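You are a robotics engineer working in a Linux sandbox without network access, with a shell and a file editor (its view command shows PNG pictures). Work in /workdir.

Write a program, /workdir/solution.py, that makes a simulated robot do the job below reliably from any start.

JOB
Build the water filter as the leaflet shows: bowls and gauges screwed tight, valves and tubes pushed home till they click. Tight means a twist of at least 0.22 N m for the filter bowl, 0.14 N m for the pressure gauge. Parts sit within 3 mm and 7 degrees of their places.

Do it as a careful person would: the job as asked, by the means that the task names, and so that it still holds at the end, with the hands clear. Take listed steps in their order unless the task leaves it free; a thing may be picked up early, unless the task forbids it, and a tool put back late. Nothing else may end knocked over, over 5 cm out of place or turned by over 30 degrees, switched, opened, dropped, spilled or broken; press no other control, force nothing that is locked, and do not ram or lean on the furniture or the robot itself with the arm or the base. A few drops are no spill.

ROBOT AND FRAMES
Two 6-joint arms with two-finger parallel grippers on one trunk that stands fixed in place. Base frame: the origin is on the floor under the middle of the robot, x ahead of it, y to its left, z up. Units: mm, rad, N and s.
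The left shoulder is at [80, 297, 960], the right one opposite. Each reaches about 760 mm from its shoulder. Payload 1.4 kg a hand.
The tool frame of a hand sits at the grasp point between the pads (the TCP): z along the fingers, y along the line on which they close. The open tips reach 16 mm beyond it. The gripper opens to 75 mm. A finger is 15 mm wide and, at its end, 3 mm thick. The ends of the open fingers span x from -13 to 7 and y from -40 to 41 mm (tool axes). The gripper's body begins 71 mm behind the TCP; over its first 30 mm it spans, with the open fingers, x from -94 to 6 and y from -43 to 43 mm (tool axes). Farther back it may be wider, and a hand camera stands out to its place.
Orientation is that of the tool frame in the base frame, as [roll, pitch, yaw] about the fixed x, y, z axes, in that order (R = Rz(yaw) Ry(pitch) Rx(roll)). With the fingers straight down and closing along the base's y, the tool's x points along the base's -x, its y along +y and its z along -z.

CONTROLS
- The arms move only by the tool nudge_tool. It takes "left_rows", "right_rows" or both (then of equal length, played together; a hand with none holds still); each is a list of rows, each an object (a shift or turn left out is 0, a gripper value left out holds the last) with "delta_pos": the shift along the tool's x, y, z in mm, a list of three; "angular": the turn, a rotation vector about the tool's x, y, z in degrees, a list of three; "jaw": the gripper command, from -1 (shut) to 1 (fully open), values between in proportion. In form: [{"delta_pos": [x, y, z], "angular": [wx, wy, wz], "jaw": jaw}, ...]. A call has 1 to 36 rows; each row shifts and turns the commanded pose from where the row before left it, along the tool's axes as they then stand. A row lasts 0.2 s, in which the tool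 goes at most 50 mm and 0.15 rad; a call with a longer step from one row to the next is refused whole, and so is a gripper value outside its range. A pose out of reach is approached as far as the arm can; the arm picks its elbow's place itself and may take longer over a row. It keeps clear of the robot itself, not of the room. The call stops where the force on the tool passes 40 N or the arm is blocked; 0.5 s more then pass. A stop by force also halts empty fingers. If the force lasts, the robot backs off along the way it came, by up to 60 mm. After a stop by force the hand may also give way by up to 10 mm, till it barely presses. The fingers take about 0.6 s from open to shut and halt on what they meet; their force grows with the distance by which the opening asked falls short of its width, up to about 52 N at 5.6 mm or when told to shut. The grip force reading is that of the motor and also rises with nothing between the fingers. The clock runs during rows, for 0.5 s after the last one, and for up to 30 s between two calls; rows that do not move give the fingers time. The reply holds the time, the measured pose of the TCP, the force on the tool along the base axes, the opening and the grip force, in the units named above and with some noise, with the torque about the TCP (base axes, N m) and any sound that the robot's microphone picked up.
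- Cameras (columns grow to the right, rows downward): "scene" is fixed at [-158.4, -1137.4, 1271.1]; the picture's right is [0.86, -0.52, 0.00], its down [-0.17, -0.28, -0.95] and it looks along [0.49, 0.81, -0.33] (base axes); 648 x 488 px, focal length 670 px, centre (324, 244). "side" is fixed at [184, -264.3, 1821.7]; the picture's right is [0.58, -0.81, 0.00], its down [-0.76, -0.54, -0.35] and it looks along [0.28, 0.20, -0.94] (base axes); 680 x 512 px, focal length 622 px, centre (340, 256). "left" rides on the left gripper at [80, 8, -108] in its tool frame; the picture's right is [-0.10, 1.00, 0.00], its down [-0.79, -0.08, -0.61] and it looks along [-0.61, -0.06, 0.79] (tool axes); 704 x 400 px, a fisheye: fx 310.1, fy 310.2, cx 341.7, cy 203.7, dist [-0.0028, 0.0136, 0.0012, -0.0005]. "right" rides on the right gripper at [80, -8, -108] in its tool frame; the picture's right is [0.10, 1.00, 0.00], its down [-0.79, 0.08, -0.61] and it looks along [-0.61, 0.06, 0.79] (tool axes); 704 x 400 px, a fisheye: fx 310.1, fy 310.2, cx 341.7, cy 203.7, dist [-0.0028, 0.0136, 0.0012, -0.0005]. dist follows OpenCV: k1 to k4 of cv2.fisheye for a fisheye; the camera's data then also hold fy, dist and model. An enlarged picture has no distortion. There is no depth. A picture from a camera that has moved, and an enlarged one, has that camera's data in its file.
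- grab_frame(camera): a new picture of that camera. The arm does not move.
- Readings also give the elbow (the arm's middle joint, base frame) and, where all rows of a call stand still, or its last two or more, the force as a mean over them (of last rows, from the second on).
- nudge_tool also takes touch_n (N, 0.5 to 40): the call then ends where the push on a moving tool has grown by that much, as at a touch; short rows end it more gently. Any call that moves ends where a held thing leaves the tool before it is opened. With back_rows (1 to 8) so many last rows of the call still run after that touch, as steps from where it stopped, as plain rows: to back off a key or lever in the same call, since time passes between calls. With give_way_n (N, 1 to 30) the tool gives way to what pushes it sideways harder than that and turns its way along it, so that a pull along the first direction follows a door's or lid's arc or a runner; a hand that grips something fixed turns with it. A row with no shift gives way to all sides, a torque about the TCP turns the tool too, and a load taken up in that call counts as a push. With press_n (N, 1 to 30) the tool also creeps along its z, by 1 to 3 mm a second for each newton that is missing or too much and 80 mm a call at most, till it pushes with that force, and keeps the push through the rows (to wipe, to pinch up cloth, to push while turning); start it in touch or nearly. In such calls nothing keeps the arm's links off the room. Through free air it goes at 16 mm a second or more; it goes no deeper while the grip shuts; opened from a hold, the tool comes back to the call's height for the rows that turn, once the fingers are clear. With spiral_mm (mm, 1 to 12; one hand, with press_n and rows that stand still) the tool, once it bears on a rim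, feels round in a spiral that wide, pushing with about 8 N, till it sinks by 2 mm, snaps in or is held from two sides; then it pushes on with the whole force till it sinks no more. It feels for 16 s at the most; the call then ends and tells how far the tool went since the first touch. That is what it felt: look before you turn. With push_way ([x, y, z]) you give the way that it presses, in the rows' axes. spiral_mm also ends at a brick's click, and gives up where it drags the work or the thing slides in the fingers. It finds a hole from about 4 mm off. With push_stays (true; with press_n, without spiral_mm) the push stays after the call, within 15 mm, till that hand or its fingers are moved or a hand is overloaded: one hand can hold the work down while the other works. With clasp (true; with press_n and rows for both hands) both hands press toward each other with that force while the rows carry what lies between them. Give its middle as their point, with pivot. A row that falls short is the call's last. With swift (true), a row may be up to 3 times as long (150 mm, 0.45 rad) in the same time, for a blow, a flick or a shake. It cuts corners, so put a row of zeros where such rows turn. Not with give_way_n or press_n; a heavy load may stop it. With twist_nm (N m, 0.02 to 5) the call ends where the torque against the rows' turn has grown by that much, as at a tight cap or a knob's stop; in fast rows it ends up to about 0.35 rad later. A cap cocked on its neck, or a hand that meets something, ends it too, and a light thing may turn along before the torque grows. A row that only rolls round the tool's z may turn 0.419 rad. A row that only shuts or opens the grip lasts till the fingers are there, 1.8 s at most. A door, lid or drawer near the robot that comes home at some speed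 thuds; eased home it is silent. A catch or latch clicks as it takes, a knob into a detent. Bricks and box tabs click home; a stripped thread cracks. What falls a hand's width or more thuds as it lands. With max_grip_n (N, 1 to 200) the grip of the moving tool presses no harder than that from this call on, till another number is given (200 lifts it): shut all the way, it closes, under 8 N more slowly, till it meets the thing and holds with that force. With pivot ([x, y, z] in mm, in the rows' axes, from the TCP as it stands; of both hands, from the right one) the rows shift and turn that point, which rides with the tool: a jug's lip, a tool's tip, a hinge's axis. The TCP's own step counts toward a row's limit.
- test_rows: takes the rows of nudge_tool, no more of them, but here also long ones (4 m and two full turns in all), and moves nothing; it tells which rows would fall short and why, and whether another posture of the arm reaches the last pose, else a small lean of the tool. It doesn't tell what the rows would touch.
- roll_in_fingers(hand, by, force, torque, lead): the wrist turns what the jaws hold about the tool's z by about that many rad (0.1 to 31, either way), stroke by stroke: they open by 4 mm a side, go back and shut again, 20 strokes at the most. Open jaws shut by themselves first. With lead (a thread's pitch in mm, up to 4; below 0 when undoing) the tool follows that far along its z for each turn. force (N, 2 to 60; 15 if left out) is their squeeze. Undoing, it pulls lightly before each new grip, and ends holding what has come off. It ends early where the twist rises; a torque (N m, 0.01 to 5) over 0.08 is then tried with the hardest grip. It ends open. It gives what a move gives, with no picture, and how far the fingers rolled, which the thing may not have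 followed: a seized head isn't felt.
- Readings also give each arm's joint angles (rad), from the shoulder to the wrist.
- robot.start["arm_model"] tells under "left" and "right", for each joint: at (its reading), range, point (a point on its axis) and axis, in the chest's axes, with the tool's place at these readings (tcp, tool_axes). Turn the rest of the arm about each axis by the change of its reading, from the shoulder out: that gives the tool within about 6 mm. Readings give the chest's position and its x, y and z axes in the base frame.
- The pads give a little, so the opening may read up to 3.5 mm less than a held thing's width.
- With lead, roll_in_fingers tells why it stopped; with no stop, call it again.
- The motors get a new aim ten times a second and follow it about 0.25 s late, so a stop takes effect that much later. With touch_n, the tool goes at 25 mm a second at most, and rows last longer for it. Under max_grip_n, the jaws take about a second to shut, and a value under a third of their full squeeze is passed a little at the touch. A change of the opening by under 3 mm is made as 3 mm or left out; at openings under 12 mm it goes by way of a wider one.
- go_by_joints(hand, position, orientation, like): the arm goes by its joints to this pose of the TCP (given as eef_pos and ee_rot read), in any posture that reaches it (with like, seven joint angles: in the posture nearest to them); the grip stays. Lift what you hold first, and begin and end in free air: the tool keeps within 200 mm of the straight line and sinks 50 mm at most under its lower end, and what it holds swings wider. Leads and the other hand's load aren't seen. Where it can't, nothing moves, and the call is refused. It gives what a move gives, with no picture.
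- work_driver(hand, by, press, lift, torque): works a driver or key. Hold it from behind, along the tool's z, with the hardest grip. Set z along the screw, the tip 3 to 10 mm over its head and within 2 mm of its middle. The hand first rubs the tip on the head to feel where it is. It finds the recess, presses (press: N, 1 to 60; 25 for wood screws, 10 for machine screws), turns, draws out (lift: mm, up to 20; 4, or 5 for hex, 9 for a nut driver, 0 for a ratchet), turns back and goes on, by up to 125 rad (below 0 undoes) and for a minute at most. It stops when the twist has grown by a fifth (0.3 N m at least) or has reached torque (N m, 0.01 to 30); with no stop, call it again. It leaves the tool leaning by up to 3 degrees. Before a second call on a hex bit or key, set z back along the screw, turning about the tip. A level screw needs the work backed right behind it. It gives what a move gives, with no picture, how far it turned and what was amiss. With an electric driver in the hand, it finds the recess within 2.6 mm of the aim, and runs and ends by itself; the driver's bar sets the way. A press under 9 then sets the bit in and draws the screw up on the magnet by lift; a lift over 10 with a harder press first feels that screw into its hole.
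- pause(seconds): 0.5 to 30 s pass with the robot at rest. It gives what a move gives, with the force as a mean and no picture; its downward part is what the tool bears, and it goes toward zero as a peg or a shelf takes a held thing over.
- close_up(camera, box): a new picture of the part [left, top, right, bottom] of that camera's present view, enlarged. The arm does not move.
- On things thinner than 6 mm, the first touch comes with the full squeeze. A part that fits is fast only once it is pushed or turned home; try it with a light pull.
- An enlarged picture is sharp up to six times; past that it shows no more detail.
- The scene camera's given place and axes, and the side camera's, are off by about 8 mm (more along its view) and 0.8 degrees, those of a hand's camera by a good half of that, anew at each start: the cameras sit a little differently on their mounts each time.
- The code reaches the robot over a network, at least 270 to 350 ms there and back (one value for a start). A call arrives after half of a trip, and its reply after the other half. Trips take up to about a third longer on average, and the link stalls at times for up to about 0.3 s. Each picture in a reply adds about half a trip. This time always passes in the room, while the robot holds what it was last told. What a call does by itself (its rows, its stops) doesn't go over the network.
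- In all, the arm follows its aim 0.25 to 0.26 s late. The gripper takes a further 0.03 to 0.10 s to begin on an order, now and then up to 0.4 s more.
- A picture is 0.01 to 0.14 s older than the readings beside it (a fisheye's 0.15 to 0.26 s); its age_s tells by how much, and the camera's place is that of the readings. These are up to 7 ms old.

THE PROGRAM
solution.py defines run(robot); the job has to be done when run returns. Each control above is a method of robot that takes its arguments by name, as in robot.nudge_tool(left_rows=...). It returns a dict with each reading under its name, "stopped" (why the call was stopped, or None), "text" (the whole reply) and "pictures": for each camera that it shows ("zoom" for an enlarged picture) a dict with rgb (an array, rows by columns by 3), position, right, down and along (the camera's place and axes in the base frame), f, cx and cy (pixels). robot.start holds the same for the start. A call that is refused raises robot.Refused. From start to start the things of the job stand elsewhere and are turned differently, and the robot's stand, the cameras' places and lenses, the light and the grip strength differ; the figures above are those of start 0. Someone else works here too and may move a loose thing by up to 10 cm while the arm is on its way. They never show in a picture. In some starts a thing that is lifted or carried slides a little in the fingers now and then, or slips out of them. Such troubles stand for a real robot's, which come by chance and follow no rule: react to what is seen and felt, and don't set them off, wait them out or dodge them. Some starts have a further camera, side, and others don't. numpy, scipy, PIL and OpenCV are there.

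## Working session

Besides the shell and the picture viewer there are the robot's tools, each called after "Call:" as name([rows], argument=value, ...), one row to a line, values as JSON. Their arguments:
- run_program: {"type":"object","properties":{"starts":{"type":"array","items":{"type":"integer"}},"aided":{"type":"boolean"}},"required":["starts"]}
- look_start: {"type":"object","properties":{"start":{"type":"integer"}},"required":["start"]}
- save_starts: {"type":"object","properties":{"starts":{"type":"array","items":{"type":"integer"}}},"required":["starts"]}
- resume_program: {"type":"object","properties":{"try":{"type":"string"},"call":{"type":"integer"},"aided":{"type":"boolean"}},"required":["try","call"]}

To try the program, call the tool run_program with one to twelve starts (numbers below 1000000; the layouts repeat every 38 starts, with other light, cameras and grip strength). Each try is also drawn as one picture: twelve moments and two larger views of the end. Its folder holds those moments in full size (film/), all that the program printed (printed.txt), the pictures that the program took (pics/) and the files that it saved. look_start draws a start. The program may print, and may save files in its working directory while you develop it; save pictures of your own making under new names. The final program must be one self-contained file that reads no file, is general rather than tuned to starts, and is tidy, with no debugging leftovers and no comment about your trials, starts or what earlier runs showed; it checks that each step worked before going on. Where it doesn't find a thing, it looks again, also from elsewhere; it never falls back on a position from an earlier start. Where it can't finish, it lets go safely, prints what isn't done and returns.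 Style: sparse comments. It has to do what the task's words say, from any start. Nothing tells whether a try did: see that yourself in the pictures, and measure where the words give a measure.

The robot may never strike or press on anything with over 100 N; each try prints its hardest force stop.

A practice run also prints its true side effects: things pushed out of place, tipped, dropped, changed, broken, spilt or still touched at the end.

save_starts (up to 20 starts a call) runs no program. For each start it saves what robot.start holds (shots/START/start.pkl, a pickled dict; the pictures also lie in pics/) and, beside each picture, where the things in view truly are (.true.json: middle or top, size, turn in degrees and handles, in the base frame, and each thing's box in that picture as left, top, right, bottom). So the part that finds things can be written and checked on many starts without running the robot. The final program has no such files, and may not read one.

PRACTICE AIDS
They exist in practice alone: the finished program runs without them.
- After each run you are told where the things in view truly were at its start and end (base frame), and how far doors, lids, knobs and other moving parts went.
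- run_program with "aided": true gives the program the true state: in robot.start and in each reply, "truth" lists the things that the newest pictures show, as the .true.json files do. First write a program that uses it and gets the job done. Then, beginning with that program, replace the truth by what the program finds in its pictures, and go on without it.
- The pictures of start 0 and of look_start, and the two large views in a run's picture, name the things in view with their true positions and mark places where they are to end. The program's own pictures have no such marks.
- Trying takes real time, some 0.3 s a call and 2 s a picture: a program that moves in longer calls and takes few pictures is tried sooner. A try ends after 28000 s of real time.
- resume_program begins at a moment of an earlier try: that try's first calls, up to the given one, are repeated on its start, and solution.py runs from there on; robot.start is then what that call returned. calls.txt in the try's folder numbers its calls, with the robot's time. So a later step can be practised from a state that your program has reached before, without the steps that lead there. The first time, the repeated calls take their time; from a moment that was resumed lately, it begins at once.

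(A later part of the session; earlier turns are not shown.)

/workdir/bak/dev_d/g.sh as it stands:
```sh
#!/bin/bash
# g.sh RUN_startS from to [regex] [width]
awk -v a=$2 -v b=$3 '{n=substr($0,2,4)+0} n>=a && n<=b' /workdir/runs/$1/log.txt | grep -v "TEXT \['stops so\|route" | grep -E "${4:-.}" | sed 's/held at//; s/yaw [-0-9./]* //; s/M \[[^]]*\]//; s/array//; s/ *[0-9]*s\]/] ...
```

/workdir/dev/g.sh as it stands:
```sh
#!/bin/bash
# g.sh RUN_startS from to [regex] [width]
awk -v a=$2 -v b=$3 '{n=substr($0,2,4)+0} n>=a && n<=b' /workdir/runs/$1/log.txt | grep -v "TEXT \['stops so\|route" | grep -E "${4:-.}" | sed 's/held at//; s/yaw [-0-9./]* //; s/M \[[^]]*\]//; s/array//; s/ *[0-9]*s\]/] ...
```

```bash
cd /workdir; P='see_held|lower|entered|plan|check|TROUBLE|peck|STOP|NUDGED'; f(){ dev/g.sh $1 $2 $3 "$P" 125 | sed 's/ gap [0-9].*//; s/see_held \(....\)[0-9]*/held \1/' | head -$4; }; f 055_start77 236 304 34; f 055_start76 1518 1585 30
```

```text
[ 236] held 0.74 [ 10.3 -82.6 72.6] lean [-0.4 0.5] err [-0. -0.2 0.1] tilt 0.6/1
[ 237] peck [ 1.1 0.9 0.8 0.1 -0.3 0.3] el 1.10 F [-0.3 1.1 2.1]
[ 239] held 0.79 [ 8.7 -80.2 55.8] lean [-0.3 -0. ] err [ 0.5 -0.3 -0.7] tilt 0.3/0
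[ 239] entered polishing cartridge 6 calls
[ 240] lower to -3.0 got [ 1. 0.6 -0.3] F [ 1.4 -1.8 9. ]
[ 245] check polishing cartridge True [0. 0. 0. 0. 0. 0.] TRUE [ 9. -80. 92.] tilt 0 want [ 8.5 -80. 91.9]
[ 245] plan bowl at [-123. -251. 27.] c4.8 right h124 t90 0 seat 0.5s
[ 257] held 0.65 [-170.8 -210.1 54.1] lean [ 44.8 -35.7] err [2.8 0.4 0.8] tilt 92.1/91
[ 257] held 0.67 [-170.6 -210.1 54.6] lean [ 44.8 -35.7] err [3. 0.4 0.8] tilt 92.5/91
[ 259] held 0.80 [ 7.7 76.2 142.6] lean [0.4 0.8] err [ 3.1 1.1 -1.9] tilt 0.9/2
[ 259] held 0.80 [ 7.7 76.2 142.6] lean [0.4 0.9] err [ 3.1 1.1 -1.9] tilt 0.9/2
[ 262] held 0.76 [ 7.8 79.1 142.3] lean [0. 0.4] err [ 1.8 3.5 -0.2] tilt 0.4/2
[ 264] held 0.64 [ 9.5 82.7 54.4] lean [-0. -0.2] err [ 1.4 2.5 -0.1] tilt 0.2/1
[ 265] peck [-1.3 4. 1. 0.5 0.3 0.5] el 1.14 F [0.3 0.3 2.8]
[ 267] held 0.52 [ 6.9 85. 44.1] lean [ 0.8 -0.7] err [-0.2 4.2 -0.4] tilt 1.1/0
[ 270] held 0.80 [ 10.8 80.3 149.1] lean [-1.3 -0.6] err [-0.6 5.6 0.6] tilt 1.4/2
[ 270] held 0.80 [ 10.7 80.3 149.1] lean [-1.2 -0.5] err [-0.6 5.7 0.6] tilt 1.3/2
[ 274] held 0.79 [ 9. 80.8 142.6] lean [-0.2 -0.5] err [0.8 4.2 0.1] tilt 0.6/1
[ 276] held 0.61 [ 9.9 81.7 57.2] lean [ 0.2 -0.3] err [ 1.1 3.4 -0.3] tilt 0.3/1
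[ 277] peck [ 0.7 3.7 1.4 0.7 -0.1 0.6] el 1.15 F [3.7 4. 1.1]
[ 279] held 0.53 [ 7.4 84.9 44.2] lean [ 0.6 -0.8] err [ 0.1 4. -1.3] tilt 1.0/0
[ 282] held 0.80 [ 10. 79.4 147.8] lean [-0.6 0.2] err [0.3 3.6 0.3] tilt 0.6/2
[ 282] held 0.80 [ 9.8 79.4 147.8] lean [-0.5 0.2] err [0.3 3.7 0.3] tilt 0.5/2
[ 286] held 0.83 [ 8.4 80.3 143.8] lean [-0.2 -0.1] err [ 1.2 3.2 -0.7] tilt 0.2/1
[ 288] held 0.66 [ 9.4 80.8 57.2] lean [0.1 0.1] err [ 1.4 2.9 -1.3] tilt 0.1/1
[ 289] peck [ 1. 2.6 2.9 0.6 -0.2 0.2] el 1.15 F [-8. -8.6 4.2]
[ 291] held 0.59 [10.2 84.9 48.2] lean [-0.4 -0.9] err [ 0.8 2.9 -1.3] tilt 1.0/2
[ 295] held 0.77 [ 7.8 79.4 152.1] lean [0.3 0.2] err [1.2 2.6 0.6] tilt 0.4/1
[ 295] held 0.77 [ 7.8 79.4 152.1] lean [0.4 0.3] err [1.2 2.7 0.6] tilt 0.5/1
[ 298] held 0.81 [ 8.1 78.3 141.2] lean [0.1 0.3] err [1.3 3.6 0.7] tilt 0.3/1
[ 300] held 0.66 [ 9.4 80.6 57.6] lean [0.4 0.1] err [ 1.8 3.7 -0.9] tilt 0.4/1
[ 301] peck [ 1. 2.8 3.6 0.9 -0.4 0. ] el 1.16 F [-4.4 -5.2 3. ]
[ 303] held 0.56 [11. 85.1 49.2] lean [-0.6 -1.2] err [ 1.3 2.8 -1.3] tilt 1.4/2
[ 304] TROUBLE Trouble the bowl does not go in
[1519] held 0.97 [-34.5 148.4 112.2] lean [0.3 0.4] err [ 2.7 -0.4 -0.3] tilt 0.5/1
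[1522] held 0.98 [-31.1 150. 89.9] lean [-0.5 -0.4] err [1.6 1.8 0.4] tilt 0.6/2
[1523] peck [ 1.1 0.7 1.6 -0.1 -0.3 0.2] el 1.16 F [-0.8 -0.1 3. ]
[1525] held 0.97 [-31.9 148.9 74.4] lean [-0.3 0.2] err [ 1.9 2. -0.1] tilt 0.3/1
[1525] entered inlet tube 7 calls
[1526] lower to 1.0 got [0.8 0.5 2.8] F [0.5 0.1 2.2]
[1534] check inlet tube True [0. 0. 0. 0. 0. 0.] TRUE [-33. 148. 102.] tilt 0 want [-32.7 148. 101.5]
[1534] plan outlet tube at [ -16. -368. 41.] c2.9 right h62 t-10 247 seat 0.6s
[1547] held 0.68 [ -17.9 -365.1 29.2] lean [ 1.1 -0.2] err [ 0.8 -2.2 -0.3] tilt 1.1/1
[1547] held 0.77 [ -23.9 -383.4 30.8] lean [ 5.7 13.9] err [ -2.1 -11.3 0. ] tilt 15.2/1
[1549] held 0.75 [ -34.8 -147.4 111.1] lean [0.6 0. ] err [ 1.6 -1.4 -0.4] tilt 0.6/0
[1549] held 0.65 [ -31.9 -158.1 110.5] lean [-1.6 8. ] err [ 3. -6.9 -1.4] tilt 8.2/0
[1551] held 0.0 [ -33.1 -146.3 86.6] lean [0. 0.] err [ 0.9 -0.3 -0.9] tilt 0.0/0
[1552] held 0.93 [ -29. -149.2 86.2] lean [-3. 2.] err [ 4. -1.9 -0.3] tilt 3.6/0
[1554] held 0.91 [ -30.8 -147.5 91.3] lean [-0.8 0.3] err [ 2.7 -1.3 -2.2] tilt 0.8/3
[1555] peck [-1.2 3. 5.7 0.5 0.3 -0.7] el 1.06 F [ 1.6 -1.8 9.1]
[1556] peck [-1.3 1.6 4.9 1.4 0.3 -0.3] el 1.07 F [ 4.8 -2.1 10.8]
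[1558] held 0.95 [ -33.8 -147.8 79.8] lean [ 0.3 -1.7] err [ 3.4 -0.9 -2.7] tilt 1.7/5
[1561] held 0.65 [ -32.7 -149. 113.3] lean [-0. 0.2] err [ 4.3 -2.9 -1.2] tilt 0.2/4
[1561] held 0.68 [ -33.1 -151.5 113.1] lean [0.2 2. ] err [ 4.1 -4.2 -1.4] tilt 2.0/4
[1563] held 0.92 [ -32.5 -148. 86.9] lean [-0. 0.2] err [ 3.4 -1.9 -1.6] tilt 0.2/4
[1564] peck [ 0.2 1.5 5.4 0.3 -0.1 -0.1] el 1.05 F [ 4.7 -2.5 9.4]
[1565] peck [-0.2 2.9 5.1 1. -0. -0. ] el 1.05 F [ 4.2 -1.8 10.2]
[1567] held 1.0 [ -31.9 -146.3 79.5] lean [-0.4 -1.1] err [ 2.9 -2.1 -3. ] tilt 1.2/5
[1570] held 0.69 [ -32.9 -149.4 113.8] lean [0.3 0.1] err [ 4.3 -2.3 -1.7] tilt 0.3/4
[1570] held 0.72 [ -32.6 -149.5 114.6] lean [0.1 0.5] err [ 4.4 -2.1 -0.9] tilt 0.5/4
[1572] held 1.0 [ -32.8 -148.1 86.5] lean [0.3 0.2] err [ 3.5 -2. -2. ] tilt 0.4/5
[1573] peck [-2.7 0.7 4.5 0.2 0. 0.1] el 1.08 F [ 5.7 -1.8 8.1]
[1575] held 1.0 [ -33.7 -146.4 81.6] lean [-0.9 -0.5] err [ 2.7 -1.8 -2.9] tilt 1.0/4
[1578] held 0.75 [ -34.6 -147.6 114.8] lean [0.1 0.2] err [ 3.5 -2.5 -1.7] tilt 0.2/5
```

```bash
cd /workdir/dev; wc -l p*.py hooks.py; cat p0_base.py p4_arm.py
```

```text
   103 p0_base.py
   347 p1_vision.py
    56 p2_kin.py
   155 p3_things.py
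   241 p4_arm.py
   339 p5_bench.py
   177 p6_plan.py
   160 p7_hand.py
   240 p8_job.py
    38 pl1.py
    16 pl2.py
     6 pl3.py
    12 pl4.py
     6 pl5.py
    28 pl6.py
    19 pl7.py
    26 pl8.py
   241 hooks.py
  2210 total
"""Builds the water filter: gaskets, cartridges, bowls, gauges, valves, tubes. Units are mm, rad and N."""
import collections
import contextlib
import copy
import functools
import itertools

import cv2
import numpy as np
from scipy.spatial import ConvexHull
from scipy.spatial.transform import Rotation

DEG = np.pi / 180
X, Y, Z = np.eye(3)
BENCH_X, BENCH_Y = (-255, 295), (-550, 550)


class Trouble(Exception):
    """A step did not work out; the caller looks again and retries."""


# ---------------------------------------------------------------- poses

def unit(v):
    v = np.asarray(v, float)
    return v / np.maximum(np.linalg.norm(v, axis=-1, keepdims=True), 1e-12)


def norm(v):
    return np.linalg.norm(v, axis=-1)


def wrap(a):
    return (a + np.pi) % (2 * np.pi) - np.pi


def shift(x=0.0, y=0.0, z=0.0):
    p = np.stack(np.broadcast_arrays(x, y, z), -1)
    T = np.tile(np.eye(4), p.shape[:-1] + (1, 1))
    T[..., :3, 3] = p
    return T


def turn(axis, a):
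    a = np.asarray(a, float)
    i, j = (axis + 1) % 3, (axis + 2) % 3
    T = np.tile(np.eye(4), a.shape + (1, 1))
    T[..., i, i] = T[..., j, j] = np.cos(a)
    T[..., j, i], T[..., i, j] = np.sin(a), -np.sin(a)
    return T


def rx(a):
    return turn(0, a)


def ry(a):
    return turn(1, a)


def rz(a):
    return turn(2, a)


def inv(T):
    return np.linalg.inv(T)


def apply(T, p):
    return np.asarray(p, float) @ np.swapaxes(T[..., :3, :3], -1, -2) + (T[:3, 3] if T.ndim == 2 else T[..., None, :3, 3])


def motion(d, pivot=(0, 0, 0)):
    """The pose change of a shift d[:3] and a rotation vector d[3:] about the pivot."""
    T = np.tile(np.eye(4), d.shape[:-1] + (1, 1))
    T[..., :3, :3] = Rotation.from_rotvec(d[..., 3:]).as_matrix()
    T[..., :3, 3] = d[..., :3] + pivot - T[..., :3, :3] @ pivot
    return T


def between(A, B):
    """Shift and rotation vector, in outer axes, that take pose A to pose B."""
    turned = Rotation.from_matrix(B[..., :3, :3] @ np.swapaxes(A[..., :3, :3], -1, -2))
    return np.concatenate([B[..., :3, 3] - A[..., :3, 3], turned.as_rotvec()], -1)


def moved(T, d):
    return motion(np.asarray(d, float), T[:3, 3]) @ T


def spread(mm, deg, axes=None):
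    """Covariance of a pose change, from standard deviations along the given axes."""
    S = np.diag(np.r_[np.broadcast_to(mm, 3), np.broadcast_to(deg, 3) * DEG] ** 2.0)
    if axes is None:
        return S
    B = np.kron(np.eye(2), axes[:3, :3])
    return B @ S @ B.T


def grid(*axes):
    return [a.ravel() for a in np.meshgrid(*axes, indexing='ij')]


# ---------------------------------------------------------------- one arm

BASE, OFFSET, SAG, LASH, PLAY, MOUNT = (slice(6 * k, 6 * k + 6) for k in range(6))
PLAY_SD = np.array([0.09, 0.07, 0.07, 0.12, 0.12, 0.12]) * DEG
FRICTION = np.array([0, 0.12, 0.12, 0.55, 0.42, 0.52]) * DEG
STIFFNESS = np.array([330, 250, 250, 10, 10, 10]) * 1000.0
OPEN = 75.0


def read_pose(reply, name):
    T = shift(*reply[name + '_eef_pos'])
    T[:3, :3] = Rotation.from_euler('xyz', reply[name + '_ee_rot']).as_matrix()
    return T


class Arm:
    """Moves one arm and keeps learning, from its camera, where it truly is.

    The state x holds the error of the base, joint offsets, sag, backlash, passing play and the camera's mount.
    """

    def __init__(self, robot, name):
        self.robot, self.name, self.side = robot, name, 1 if name == 'left' else -1
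        self.nominal, self.mount = shift(60, 300 * self.side, 960), camera_mount(self.side)
        self.lens, self.balance = robot.start['pictures'][name], 1.0
        self.load, self.clicks, self.snags, self.skews = None, 0, [], []
        self.x = np.zeros(36)
        self.x[SAG], self.x[LASH] = np.array([0, 0, 0, 0.35, 0.7, 0]) * DEG, np.array([-0.1, -0.04, 0, 0, -0.04, -0.04]) * DEG
        self.P = np.diag(np.r_[50, 110, 10, np.r_[0.4, 0.4, 4, 1.5, 1.5, 1.5, 3, 3, 3, 0.02, 0.08, 0.08, 0.4, 0.6, 0.6, [0.07] * 6] * DEG,
                               PLAY_SD, 5, 5, 5, [0.6 * DEG] * 3] ** 2)
        self.q, self.lean = solve(self.nominal, read_pose(robot.start, name)), np.zeros(6)
        self.command = self.q
        self.note(robot.start)

    def note(self, reply):
        self.reply, self.gap = reply, reply[self.name + '_finger_gap']
        self.clicks += any(sound in str(reply.get('heard')) for sound in ('snap', 'click'))
        self.feel(read_pose(reply, self.name))
        self.squeeze, self.borne = reply[self.name + '_grasp_force'], reply[self.name + '_contact_force'][2]
        if self.load and (self.gap < 5 or 'left the tool' in str(reply.get('stopped')) and self.squeeze < 3):
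            part = self.load[0]
            part.home, self.load, self.command = self.T @ self.load[1], None, self.q
            raise Trouble(f'the {part.kind.name} slipped out of the fingers')

    def feel(self, T):
        q = solve(self.nominal, T)
        keep = np.ones(36)
        keep[PLAY] = np.exp(-np.minimum(abs(q - self.q), 0.15) / 0.4 - norm(q - self.q) / 0.8)
        self.x, self.P = self.x * keep, self.P * np.outer(keep, keep)
        self.P[PLAY, PLAY] += np.diag((1 - keep[PLAY] ** 2) * PLAY_SD ** 2)
        self.lean = np.clip(self.lean + (q - self.q) / (0.15 * DEG), -1, 1)
        self.q, self.torques = q, weight_torques(chain(self.nominal, q))

    # ---- where it is

    def base(self, x):
        return motion(x[..., BASE]) @ shift(-540, 0, -740) @ self.nominal

    def bias(self, x):
        return x[..., OFFSET] + x[..., PLAY] + x[..., SAG] * self.torques + x[..., LASH] * self.lean

    def frames(self, q):
        return chain(self.base(self.x), q + self.bias(self.x))

    def joints(self, T):
        return solve(self.base(self.x), T) - self.bias(self.x)

    @property
    def T(self):
        return self.frames(self.q)[-1]

    @property
    def stand(self):
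        return Body([], self.base(self.x) @ inv(self.nominal), STAND)

    def eye(self, x):
        return self.mount @ motion(x[..., MOUNT])

    def camera(self, x):
        return chain(self.base(x), self.q + self.bias(x))[-1] @ self.eye(x)

    def seeming(self, camera, believed, pivot, x):
        """How the scene seems moved about the pivot if the state is x, and the derivative of that."""
        d = between(shift(*pivot), believed @ inv(camera(x + 1e-5 * np.eye(37, 36, -1))) @ shift(*pivot))
        return d[0], (d[1:] - d[0]).T / 1e-5

    def doubt(self, view, pivot):
        H = self.seeming(self.camera, view.T, pivot, self.x)[1]
        return H @ self.P @ H.T

    def learn(self, view, pivot, fit, noise, camera=None):
        """Takes in a fit. Returns the share of its pose change that is put down to the noise."""
        camera, x = camera or self.camera, self.x
        for _ in range(3):
            d, H = self.seeming(camera, view.T, pivot, x)
            K = inv(np.eye(6) + fit.info @ (H @ self.P @ H.T + noise))
            gain = K @ (fit.pull - fit.info @ (d + H @ (self.x - x)))
            x = self.x + self.P @ H.T @ gain
        P = self.P - self.P @ H.T @ K @ fit.info @ H @ self.P
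        self.x, self.P, view.T = x, (P + P.T) / 2, camera(x)
        return noise @ gain

    def look(self, points):
        """An enlarged picture that holds these points."""
        p = apply(inv(self.camera(self.x)), points)
        xy = np.clip(p[:, :2] / np.maximum(p[:, 2:], 1), (-1.3, -1.7), (1.3, 0.6))
        middle = np.clip((xy.min(0) + xy.max(0)) / 2, -0.65, 0.65)
        half = np.clip(abs(xy - middle).max(), 0.2, 1.1)
        ends = middle + np.array([[-half, 0], [half, 0]])
        uv = ends * (self.lens['f'] * np.arctan(norm(ends)) / norm(ends))[:, None] + [self.lens['cx'], self.lens['cy']]
        height, width = self.lens['rgb'].shape[:2]
        row = int(np.clip(uv[:, 1].mean(), 16, height - 16))
        box = [int(max(uv[0, 0], 0)), row - 15, int(min(uv[1, 0], width)), row + 15]
        picture = self.robot.close_up(camera=self.name, box=box)['pictures']['zoom']
        # the picture's place keeps a steady offset from the readings, unless the arm was still moving
        self.skews.append(picture['position'] - (chain(self.nominal, self.q)[-1] @ self.mount)[:3, 3])
        if norm(self.skews[-1] - np.median(self.skews[-7:], 0)) > 1.8:
            self.note(self.robot.pause(seconds=0.5))
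            picture = self.robot.close_up(camera=self.name, box=box)['pictures']['zoom']
        return View(picture, self.camera(self.x), self.balance)

    def own(self):
        """What of the arm shows in its pictures."""
        return [hand_body(self.gap).at(self.T)] + ([self.load[0].at(self.T @ self.load[1])] if self.load else [])

    def balls(self, q, gap=None, carried=None):
        """Centres and radii of balls that cover the forearm, the hand and what it carries."""
        F = self.frames(q)
        local = hand_balls(self.gap if gap is None else gap, self.side).copy()
        local[:, 3] += 0.025 * np.maximum(norm(local[:, :3]) - 25, 0)
        if carried:
            points = part_balls(carried[0].kind)
            local = np.vstack([local, np.c_[apply(carried[1], points[:, :3]), points[:, 3]]])
        arm = [apply(F[3], [(0, 0, 0), (0, 0, 40)]), apply(F[2], [(0, 0, z) for z in (60, 130, 190)])]
        return np.concatenate([apply(F[-1], local[:, :3]), *arm], -2), np.r_[local[:, 3], [50] * 5]

    # ---- moving

    def play(self, path, gap=None, free=True, **options):
        """Sends joint aims as rows. Returns why the call was stopped, if it was."""
        # aims out of reach are drawn in toward the shoulder
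        path = path + np.outer(np.maximum(LOW[2] - 0.06 - np.array(path)[:, 2], 0), [0, -0.49, 1, -0.51, 0, 0])
        lead_in = np.linspace(self.command, path[0], int(norm(path[0] - self.command) / 0.15) + 1, endpoint=False)
        poses = chain(self.nominal, [*lead_in, *path])[-1]
        steps = between(np.eye(4), inv(poses[:-1]) @ poses[1:])
        jaw = {} if gap is None else {'jaw': float(np.clip(2 * gap / OPEN - 1, -1, 1))}
        rows = [{'delta_pos': d[:3].tolist(), 'angular': (d[3:] / DEG).tolist(), **jaw} for d in steps]
        before = self.q
        for k in range(0, len(rows), 36):
            self.note(self.robot.nudge_tool(**{self.name + '_rows': rows[k:k + 36]}, **options))
            if self.reply['stopped']:
                self.command = self.q
                return self.reply['stopped']
        self.command = path[-1]
        if free:
            # the aim is only known by the lag that friction allows, and each move lands a little at random
            held = np.clip(self.command - self.q, -FRICTION, FRICTION)
            off = self.q + np.where(abs(self.q - before) > 0.3 * DEG, FRICTION * self.lean, held) - self.command
            self.command = self.command + off * max(0.5, 1 - 0.4 * DEG / (norm(off) + 1e-9))

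    def paced(self, waypoints, speed):
        """Joint aims along the waypoints, at most speed mm a row, that lead by the friction's lag."""
        path = np.vstack([np.linspace(a, b, 9)[1:] for a, b in zip([self.q, *waypoints], waypoints)])
        path = np.vstack([self.q, path])
        poses = chain(self.nominal, path)[-1]
        d = between(poses[:-1], poses[1:])
        turned = np.maximum(norm(d[:, 3:]), abs(np.diff(path, axis=0)).max(1))
        s = np.r_[0, np.cumsum(np.maximum(norm(d[:, :3]) / speed, turned / min(0.11, speed / 150)) + 1e-9)]
        ease = min(s[-1], 2.0)
        u = np.arange(int(s[-1] + ease) + 2) / int(s[-1] + ease + 1) * (s[-1] + ease)
        rate = np.minimum(np.minimum(u[1:] + u[:-1], 2 * (s[-1] + ease) - u[1:] - u[:-1]) / (2 * ease), 1)
        at = np.r_[0, np.cumsum(rate)] / rate.sum() * s[-1]
        aims = np.array([np.interp(at, s, joint) for joint in path.T]).T
        behind = aims[np.maximum(np.arange(1, len(aims)) - 3, 0)]
        return aims[1:] + FRICTION * np.tanh((aims[1:] - behind) / (0.1 * DEG))

    def follow(self, waypoints, speed=36.0, **options):
        aims = self.paced(waypoints, speed)
        return self.play([*aims, aims[-1]], **options)

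    def line(self, goal, speed=10.0, **options):
        T = self.T
        d = between(T, goal)
        count = int(norm(d[:3]) / 15 + norm(d[3:]) / 0.1) + 1
        return self.follow([self.joints(moved(T, d * (k + 1) / count)) for k in range(count)], speed, **options)

    def grip(self, force):
        self.play([self.command], 0.0, max_grip_n=force)
        self.play([self.command] * 2)

    def relax(self, gap=None):
        self.play([self.q] * 2, gap)

    def rates(self, q, point):
        """How a point (tool frame) moves and the tool turns with each joint."""
        T = self.frames(q + 1e-4 * np.eye(7, 6, -1))[-1] @ shift(*point)
        return between(T[0], T[1:]) / 1e-4

    def lead(self, q, point, force, twist=0.0):
        """How far the aims must lead the soft joints to bear down on the point and twist clockwise (N m) about it."""
        return -self.rates(q, point)[:, [2, 5]] @ [force, 1000 * twist] / STIFFNESS

    def twist(self, point):
        """The torque that holds the tool back from turning clockwise about the vertical through the point."""
        lever = -self.T[:3, :3] @ point / 1000
        return (self.reply[self.name + '_torque'] + np.cross(lever, self.reply[self.name + '_contact_force']))[2]

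    def hop(self, goal, point, back, **options):
        """Backs off by a vector and comes onto the goal anew, which lands better than a small step does."""
        q = self.joints(goal)
        up = self.joints(shift(*back) @ goal) - q
        swings = abs(up) > FRICTION
        # wrist joints that friction would hold are left alone, and the big joints make up for them
        idle = ~swings & (abs(q - self.q) < 1.5 * FRICTION)
        q = np.where(idle, self.q, q)
        J = self.rates(q, point)[:3, :3]
        q[:3] += np.linalg.solve(J @ J.T + 200 * np.eye(3), J @ apply(goal - self.frames(q)[-1], point))
        lag = np.where(idle, self.command - self.q, FRICTION * np.sign(np.where(swings, -up, q - self.q)))
        top, rows = q + up + np.where(swings, -lag, lag), int(norm(back) / 3) + 3
        aims = [(self.command + top) / 2, top, top, *(q + lag + u ** 1.5 * up for u in np.linspace(1, 0, rows)[1:]), q + lag]
        self.feel(chain(self.nominal, q + up)[-1])
        return self.play(aims, **options)

    def ease(self, held_back):
        """Gives up a move that should have been free and has met something."""
        if held_back or self.borne > 14:
            self.relax()
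            raise Trouble('the hand is held back')

    def settle(self, goal, tolerance, point=(0, 0, 0), rise=9.0):
        """Corrects until that point of the tool is within the tolerance."""
        back, last = rise * (Z if self.load else -goal[:3, 2]), np.inf
        for _ in range(7):
            d = between(self.T @ shift(*point), goal @ shift(*point))
            if norm(d[:3] * [1, 1, 0.6]) < tolerance and norm(d[3:]) < (0.9 + 0.4 * tolerance) * DEG:
                break
            far = norm(d[:3]) > 8 or norm(d[3:]) > 4 * DEG
            self.ease(norm(d[:3]) > max(10, 0.7 * last) or (self.line(goal) if far else self.hop(goal, point, back)))
            last = norm(d[:3])
```

```bash
cd /workdir/dev; cat p7_hand.py
```

```text
# ---------------------------------------------------------------- handling

def spun(prior, kind, T):
    """A round part's turn about its own axis does not show; a valve's may be a little off."""
    axis = np.outer(np.r_[0, 0, 0, T[:3, 2]], np.r_[0, 0, 0, T[:3, 2]])
    return (np.eye(6) - axis) @ prior @ (np.eye(6) - axis) + (not kind.round) * (3 * DEG) ** 2 * axis


class Hands(Bench):
    """Takes parts, carries them and puts them down."""

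    def refresh(self, arm, part):
        """Looks at a part and its neighbours from above. Returns whether all are where they were."""
        near = [p for p in self.parts if p.T is not None and not p.fitted and norm(p.centre - part.centre) < 170]
        before = [p.centre for p in near]
        self.face(arm, part.centre, 250)
        view = arm.look(corners(part.centre, 150))
        self.review(arm, view)
        for p in sorted(near, key=lambda p: p is part):
            if p.T is not None:
                p.doubt = 3.0
                self.see(arm, view, p, [p.T], 0.6, 0.7)
        return all(p.T is not None and norm(p.centre - c) < 6 for p, c in zip(near, before))

    def take(self, arm, part, grip, heading):
        kind, grasp, back = part.kind, rz(heading) @ part.kind.grasps[grip, 0], shift(z=-STANDOFF)
        self.use(arm)
        self.travel(arm, arm.joints(part.T @ grasp @ back), min(kind.widths[grip] + SPARE, OPEN))
        part.home = part.T
        for part.doubt in (4.0, 1.5, 1.0):
            arm.settle(part.T @ grasp @ back, 3.0)
            view = arm.look(corners(part.centre, 1.1 * part.radius + 12))
            if not self.see(arm, view, part, [part.T] if part.sure else alike(kind, part.T, view.T[:3, 3]), 0.36):
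                part.T = None
            if part.T is None or norm(between(part.home, part.T)[3:]) > 20 * DEG:
                raise Trouble(f'the {kind.name} is not as it was')
            if part.doubt < 4 and norm(between(arm.T, part.T @ grasp @ back)[:3]) < 5:
                break
        self.reach_in(arm, part.T @ grasp)
        arm.grip(kind.force)
        if kind is GASKET and arm.gap > 41 and part.T[2, 3] < 20:
            # a ring squashes in the grip, so the fingertips have met its rack
            arm.relax(kind.widths[grip] + SPARE)
            arm.settle(shift(z=3) @ part.T @ grasp, 1.2)
            arm.grip(kind.force)
        arm.load, part.home, part.T = (part, inv(arm.T) @ part.T), part.T, None
        part.gripped = part.taken = arm.load[1]
        if not kind.widths[grip] * (0.5 if kind is GASKET else 0.95) - 4 < arm.gap < kind.widths[grip] + 4:
            arm.load = None
            raise Trouble(f'the fingers missed the {kind.name}')
        if not self.at_neck(arm):
            self.lift(arm, self.held(arm)[2, 3] + 1)
            self.check_grip(arm)

    def lift(self, arm, least=0.0):
        """Raises the held part straight up, clear of the manifold's fittings. One that will not come is let go."""
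        part, (x, y, z) = arm.load[0], self.held(arm)[:3, 3]
        clear = (100 + 50 * (part.kind is BOWL)) * (MANIFOLD.gap([x, y, 10]) < 0)
        if z < max(clear, least):
            part.fast = bool(arm.line(shift(z=30) @ arm.T, free=False) or self.held(arm)[2, 3] < z + 13)
            if part.fast:
                self.let_go(arm)
                raise Trouble(f'the {part.kind.name} does not come up')
        if self.held(arm)[2, 3] < clear:
            arm.line(shift(z=clear - self.held(arm)[2, 3]) @ arm.T)

    def reach_in(self, arm, goal):
        arm.settle(goal @ shift(z=-14), 2.0)
        arm.settle(goal, 1.2)

    def held(self, arm):
        return arm.T @ arm.load[1]

    def squashed(self, arm):
        return arm.load[0].kind is GASKET and arm.gap < 51

    def at_neck(self, arm):
        """Whether the hand holds a ring that has sprung round on a neck; lifted far off it, it drops."""
        x, y, z = self.held(arm)[:3, 3]
        return arm.load[0].kind is GASKET and not self.squashed(arm) and norm(np.subtract(NECKS, (x, y))).min() < 20 and z < 66

    def look_held(self, arm, extra=()):
        return arm.look(np.vstack([apply(self.held(arm), part_balls(arm.load[0].kind)[:, :3]), corners(arm.T[:3, 3], 50), *extra]))

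    def see_held(self, arm, view, prior=None):
        """Corrects how the part lies in the fingers. Every fit starts from how it was gripped, lest errors add up."""
        part, pivot = arm.load[0], arm.T[:3, 3]
        view.T, view.contrast = arm.camera(arm.x), 0.01
        if prior is None:
            prior = spread([2, 0.5, 2], [1, 6, 1], arm.T) if part.kind is GASKET else spread([0.8, 0.5, 0.8], [1, 1, 1], arm.T)
        T = arm.T @ part.gripped
        fit = view.fit([part.at(T)], self.bodies() + arm.own()[:1], pivot, spun(prior, part.kind, T))
        if fit.share < 0.4 + 0.015 * norm(fit.step[:3]) or fit.count < 20 or self.squashed(arm):
            return 0.0
        if part.kind is not GAUGE or norm(fit.step[:3]) > 2:
            arm.load = part, inv(arm.T) @ motion(fit.step, pivot) @ T
        return fit.share

    def measure_grip(self, arm):
        """Finds out, where the held part shows all round, whether it has slid."""
        if self.squashed(arm):
            return
        part, view = arm.load[0], self.look_held(arm)
        close = self.see_held(arm, view, None if part.kind is GASKET else spread([1.5, 1, 1.5], [1.2, 2.5, 1.2], arm.T))
        load = arm.load
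        if close > 0.9 or self.see_held(arm, view, spread([5, 1, 5], [2, 9, 2], arm.T)) < close + 0.1:
            arm.load = load
        part.gripped = arm.load[1]

    def check_grip(self, arm):
        self.measure_grip(arm)
        part, now = arm.load
        if norm((inv(now) - inv(part.taken))[:3, 3]) > 6.5:
            raise Trouble(f'the {part.kind.name} has slid in the fingers')

    def let_go(self, arm):
        """Opens the fingers a little and backs them off."""
        arm.relax()
        part = arm.load[0]
        part.T, arm.load = self.held(arm), None
        arm.relax(min(max(arm.gap, part.kind.widths.min()) + SPARE, OPEN))
        arm.line(arm.T @ shift(z=-STANDOFF))

    def bring(self, arm, T):
        self.travel(arm, arm.joints(T @ inv(arm.load[1])))

    def lower(self, arm, goal, height):
        """Takes the held part's lower end straight to a height above its goal."""
        return arm.line(shift(*(goal[:3, 3] + height * Z - self.held(arm)[:3, 3])) @ arm.T, 4.0, free=False)

    def put_down(self, arm, T):
        part = arm.load[0]
        self.bring(arm, shift(z=30) @ T)
        self.measure_grip(arm)
        arm.settle(shift(z=8) @ T @ inv(arm.load[1]), 1.5)
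        self.lower(arm, T, -3)
        self.let_go(arm)
        part.T = part.home = shift(*(part.centre - apply(T, part.middle))[:2]) @ T

    def look_over(self, arm, at):
        """Looks at the held part and the manifold round a place, and corrects what is known of both."""
        view = self.look_held(arm, [[(0, np.clip(at[1] + y, -180, 180), DECK) for y in (-120, 120)], corners(at, 60)])
        self.fix(arm, view, at)
        return self.see_held(arm, view)

    def align(self, arm, goal, tolerance=4.0, rise=9.0):
        """Brings the held part to a pose over the manifold."""
        for _ in range(6):
            arm.settle(goal @ inv(arm.load[1]), tolerance, arm.load[1][:3, 3], rise)
            before = self.held(arm)
            seen = self.look_over(arm, goal[:3, 3] - 20 * Z)
            if not seen:
                self.measure_grip(arm)
            miss = between(self.held(arm), goal)
            if seen and norm(between(before, self.held(arm))[:3]) < 2 and norm(miss[:2]) < tolerance + 0.5 and norm(miss[3:]) < 3 * DEG:
                return
        if not seen or norm(miss[:2]) > 5:
            raise Trouble('the part could not be lined up')
```

```bash
cd /workdir/dev; cat p8_job.py
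```

```text
# ---------------------------------------------------------------- the job

# where to try a fitting, round by round: along the camera's line of sight, which is known least well, and across it
TRIES = [[(0, 0)] * 2 + [(1.2 * r * np.cos(a), r * np.sin(a)) for a in (first + np.array([0, 3, 1, 4, 2, 5])) * 60 * DEG]
         for r, first in ((1.3, 0), (2.4, 0), (1.3, 0.5), (3.2, 0.5))]
# pitch, grip force, and the rise of the twist (N m) that counts as tight
THREADS = {BOWL: (3.0, 28.0, 0.26), GAUGE: (1.67, 20.0, 0.16)}


class Job(Hands):
    """Puts each part into its seat."""

    def __init__(self, robot):
        super().__init__(robot)
        self.steps = steps()

    def poise(self, arm, seat, goal):
        """Lines the held part up just over its fitting."""
        if seat.kind is GASKET:
            for above in range(9, -1, -3):
                if self.squashed(arm):
                    arm.line(shift(z=seat.entry + above) @ goal @ inv(arm.load[1]), 6.0)
                    arm.play([arm.command] * 2)
            if self.at_neck(arm):
                arm.grip(25.0)
            return self.align(arm, shift(z=seat.entry + 4.5) @ goal, rise=4.0)
        arm.settle(shift(z=seat.lift) @ goal @ inv(arm.load[1]), 4.0)
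        self.check_grip(arm)
        if seat.kind is BOWL:
            self.align(arm, shift(z=seat.lift - 5) @ goal, 2.2)
        self.align(arm, shift(z=seat.entry + 7) @ goal)

    def enter(self, arm, seat, goal):
        """Lowers the held part into its fitting; where it lands on the rim, it is tried a little aside."""
        depth = min(seat.entry - seat.free, 7)
        for tries in TRIES:
            self.poise(arm, seat, goal)
            sight = unit((goal - arm.camera(arm.x))[:3, 3] * [1, 1, 0])
            for along, across in tries:
                aim = shift(*(along * sight + across * np.cross(Z, sight) + (seat.entry - depth - 2) * Z)) @ goal
                arm.hop(aim @ inv(arm.load[1]), arm.load[1][:3, 3], (depth + 8) * Z, free=False)
                if (self.held(arm) - goal)[2, 3] < seat.entry - 0.55 * depth:
                    break
            arm.relax()
            self.look_over(arm, goal[:3, 3])
            off = between(goal, self.held(arm))
            raised = off[2] + seat.kind.solids[0].r * norm(off[3:5])
            if off[2] < seat.entry - 0.55 * depth and raised < seat.entry - 1.5 and norm(off[:2]) < 4 and norm(off[3:5]) < 8 * DEG:
                return
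            arm.line(shift(z=seat.entry + 4 - off[2]) @ arm.T, 5.0)
        raise Trouble(f'the {seat.kind.name} does not go in')

    def push(self, arm, force):
        """Bears straight down on the held part, and eases off again."""
        lead, ramp = arm.lead(arm.q, arm.load[1][:3, 3], force), np.linspace(0, 1, int(force / 3) + 3)
        return arm.play([arm.q + u * lead for u in (*ramp[1:], 1, 1, 1, *ramp[-2::-1], 0)], free=False)

    def fit_gasket(self, arm, seat, goal):
        self.enter(arm, seat, goal)
        self.lower(arm, goal, seat.drop - 2)
        self.let_go(arm)

    def fit_cartridge(self, arm, seat, goal):
        self.enter(arm, seat, goal)
        self.lower(arm, goal, -3)
        self.push(arm, 6.0)
        self.let_go(arm)

    def fit_plug(self, arm, seat, goal):
        """A valve or a tube is pushed ever harder till it clicks."""
        self.enter(arm, seat, goal)
        clicks = arm.clicks
        self.lower(arm, goal, seat.free - 1)
        for force in (6, 12, 17, 22, 27, 32, 36):
            self.push(arm, force)
            if arm.clicks > clicks:
                seat.begun.fast = True
                return self.let_go(arm)
        raise Trouble(f'the {seat.kind.name} does not click')

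    def fit_threaded(self, arm, seat, goal):
        self.enter(arm, seat, goal)
        self.lower(arm, goal, seat.free - 1)
        self.let_go(arm)
        seat.begun.T, seat.strokes = shift(z=seat.free) @ seat.T, []

    def tighten(self, seat, part):
        """Takes a new hold of a part that stands on its thread, and screws it down."""
        arm, grasp, angle = Planner(self, part).wrench(part.T)
        self.use(arm)
        self.travel(arm, arm.joints(part.T @ grasp @ shift(z=-STANDOFF)), part.kind.widths.min() + SPARE + 2)
        self.fix(arm, self.look_seat(arm, part), part.centre)
        self.reach_in(arm, part.T @ grasp)
        tight, needed = 0, THREADS[part.kind][2]
        for _ in np.arange(0, 6.5, angle / (2 * np.pi)):
            turns, twist = self.stroke(arm, seat, grasp, angle)
            tight += turns > 2.4 and twist > np.median([t for n, t in seat.strokes if n <= 2.4]) + needed
            if tight == 2:
                arm.line(arm.T @ shift(z=-STANDOFF))
                return arm
            arm.follow([arm.joints(part.T @ rz(-a) @ grasp) for a in np.linspace(angle, 0, 7)[1:]], 30.0)
            arm.settle(part.T @ grasp, 2.0)
        raise Trouble(f'the {part.kind.name} does not get tight')

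    def stroke(self, arm, seat, grasp, angle):
        """Grips, turns and opens again; the pads slip once the part is well tight. Returns the turns so far and the twist."""
        part, (pitch, force, _), turns = seat.begun, THREADS[seat.kind], seat.turns + angle / (2 * np.pi)
        axis = apply(inv(grasp), grasp[2, 3] * Z)
        arm.grip(force * np.clip(1 + 0.3 * (turns - 3.6), 1, 1.5))
        if abs(arm.gap - part.kind.widths.min()) > 6:
            raise Trouble(f'the fingers missed the {part.kind.name}')
        way = [arm.joints(shift(z=-pitch * a / (2 * np.pi)) @ part.T @ rz(-a) @ grasp) for a in np.linspace(0, angle, 7)[1:]]
        aims = [q + arm.lead(q, axis, 2.5) for q in arm.paced(way, 20.0)]
        stopped = arm.play([*aims, aims[-1]], free=False)
        twist = arm.twist(axis)
        arm.relax()
        arm.relax(part.kind.widths.min() + SPARE + 2)
        if stopped:
            raise Trouble(f'the hand was stopped while turning the {part.kind.name}')
        part.T = shift(z=-min(pitch * angle / (2 * np.pi), part.T[2, 3] - seat.T[2, 3])) @ part.T
        seat.strokes.append((turns, twist))
        return turns, twist

    def look_seat(self, arm, part):
        ends = [(0, np.clip(part.centre[1] + y, -180, 180), DECK) for y in (-110, 110)]
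        return arm.look(np.vstack([corners(part.centre, part.radius + 10), ends]))

    def check(self, arm, seat, part, high=0.0):
        """Whether the part is seen in its seat, or up to so high above it. If not, it is noted as it was seen, or as lost."""
        seen = None
        for turn in range(4):
            part.T = shift(z=high / 2) @ seat.T
            if turn or norm(arm.T[:3, 3] - part.centre) > 200:
                self.face(arm, part.centre, 240, 0.3 + turn)
            view = self.look_seat(arm, part)
            if self.fix(arm, view, part.centre):
                view.contrast, prior = 0.01, spread([2.5, 2.5, 2.5 + high / 3], 3) * (1 if turn < 2 else 8)
                fit = view.fit([part], self.bodies(part) + arm.own(), part.centre, spun(prior, part.kind, part.T))
                if fit.share > 0.55 and fit.count > 25:
                    seen, rise = motion(fit.step, part.centre) @ part.T, np.clip(fit.step[2], -high / 2, high / 2)
                    if norm(fit.step[:3] - rise * Z) < 3 and norm(fit.step[3:]) < 6 * DEG:
                        part.T = shift(z=rise) @ part.T
                        return True
        part.home, part.T = seat.T, seen
        return False

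    def choose(self, seat):
        self.survey()
        for part in sorted((p for p in self.placed(seat.kind) if not p.fitted), key=lambda p: norm(p.centre - seat.T[:3, 3])):
            with contextlib.suppress(Trouble):
                return part, Planner(self, part).plan(seat)
        raise Trouble(f'no {seat.kind.name} can be taken')

    def place(self, seat):
        """Takes a part to the seat, by way of rests on the bench if need be. Returns the arm that did it."""
        fit = (self.fit_gasket if seat.kind is GASKET else self.fit_cartridge if seat.kind in CARTRIDGES
               else self.fit_threaded if seat.kind in THREADS else self.fit_plug)
        for _ in range(8):
            part, move = self.choose(seat)
            if self.refresh(move.arm, part):
                self.take(move.arm, part, move.grip, move.heading)
                if move.last:
                    seat.begun = part
                    if not self.at_neck(move.arm):
                        self.bring(move.arm, shift(z=seat.lift) @ move.goal)
                    fit(move.arm, seat, move.goal)
                    return move.arm
                self.put_down(move.arm, move.goal)
        raise Trouble('too many moves')

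    def stays(self, arm, seat):
        """Whether an earlier try has left a part at the seat that need not be taken out again."""
        part, threaded = seat.begun, seat.kind in THREADS
        if not part or norm(((part.home if part.T is None else part.T) - seat.T)[:2, 3]) > 20:
            return False
        sound = part.fast or (seat.turns < 6 if threaded else seat.kind not in VALVES + TUBES)
        return self.check(arm, seat, part, seat.free * threaded) and sound

    def fill(self, seat):
        arm = self.arms[int(seat.T[1, 3] < 0)]
        if not self.stays(arm, seat):
            arm = self.place(seat)
        if seat.kind in THREADS:
            arm = self.tighten(seat, seat.begun)
        if not self.check(arm, seat, seat.begun):
            raise Trouble(f'the {seat.kind.name} is not in its seat')
        seat.part, seat.begun.fitted = seat.begun, True
        for arm in self.arms:
            arm.snags = []

    def withdraw(self):
        """Puts down what a hand holds, and takes the hands off the work."""
        for arm in self.arms:
            arm.snags.append(arm.T)
            with contextlib.suppress(Trouble, self.robot.Refused):
                if arm.load and self.at_neck(arm):
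                    self.let_go(arm)
                if arm.load:
                    arm.relax()
                    self.lift(arm)
                    self.put_down(arm, Planner(self, arm.load[0]).spare(arm))
            with contextlib.suppress(Trouble, self.robot.Refused):
                if not arm.load:
                    self.back_off(arm)

    def attempt(self, work, *arguments):
        try:
            work(*arguments)
            return True
        except (Trouble, self.robot.Refused) as trouble:
            print(f'Trying again: {trouble}.')
            self.withdraw()
            return False

    def build(self):
        if not all(any(self.attempt(self.calibrate, arm) for _ in range(3)) for arm in self.arms):
            return
        self.survey()
        self.find_furniture()
        self.surveyed = True
        for step in self.steps:
            for _, seat in itertools.product(range(8), step):
                if not seat.part:
                    self.attempt(self.fill, seat)
            if not all(seat.part for seat in step):
                return

    def park(self):
        for arm in self.arms:
            if arm.load:
                self.let_go(arm)
            self.travel(arm, self.rest_pose(arm))


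def run(robot):
    job = Job(robot)
    job.build()
    any(job.attempt(job.park) for _ in range(3))
    left = [seat.kind.name for step in job.steps for seat in step if not seat.part]
    print('Not fitted: ' + ', '.join(left) + '.' if left else 'The water filter is built.')
```

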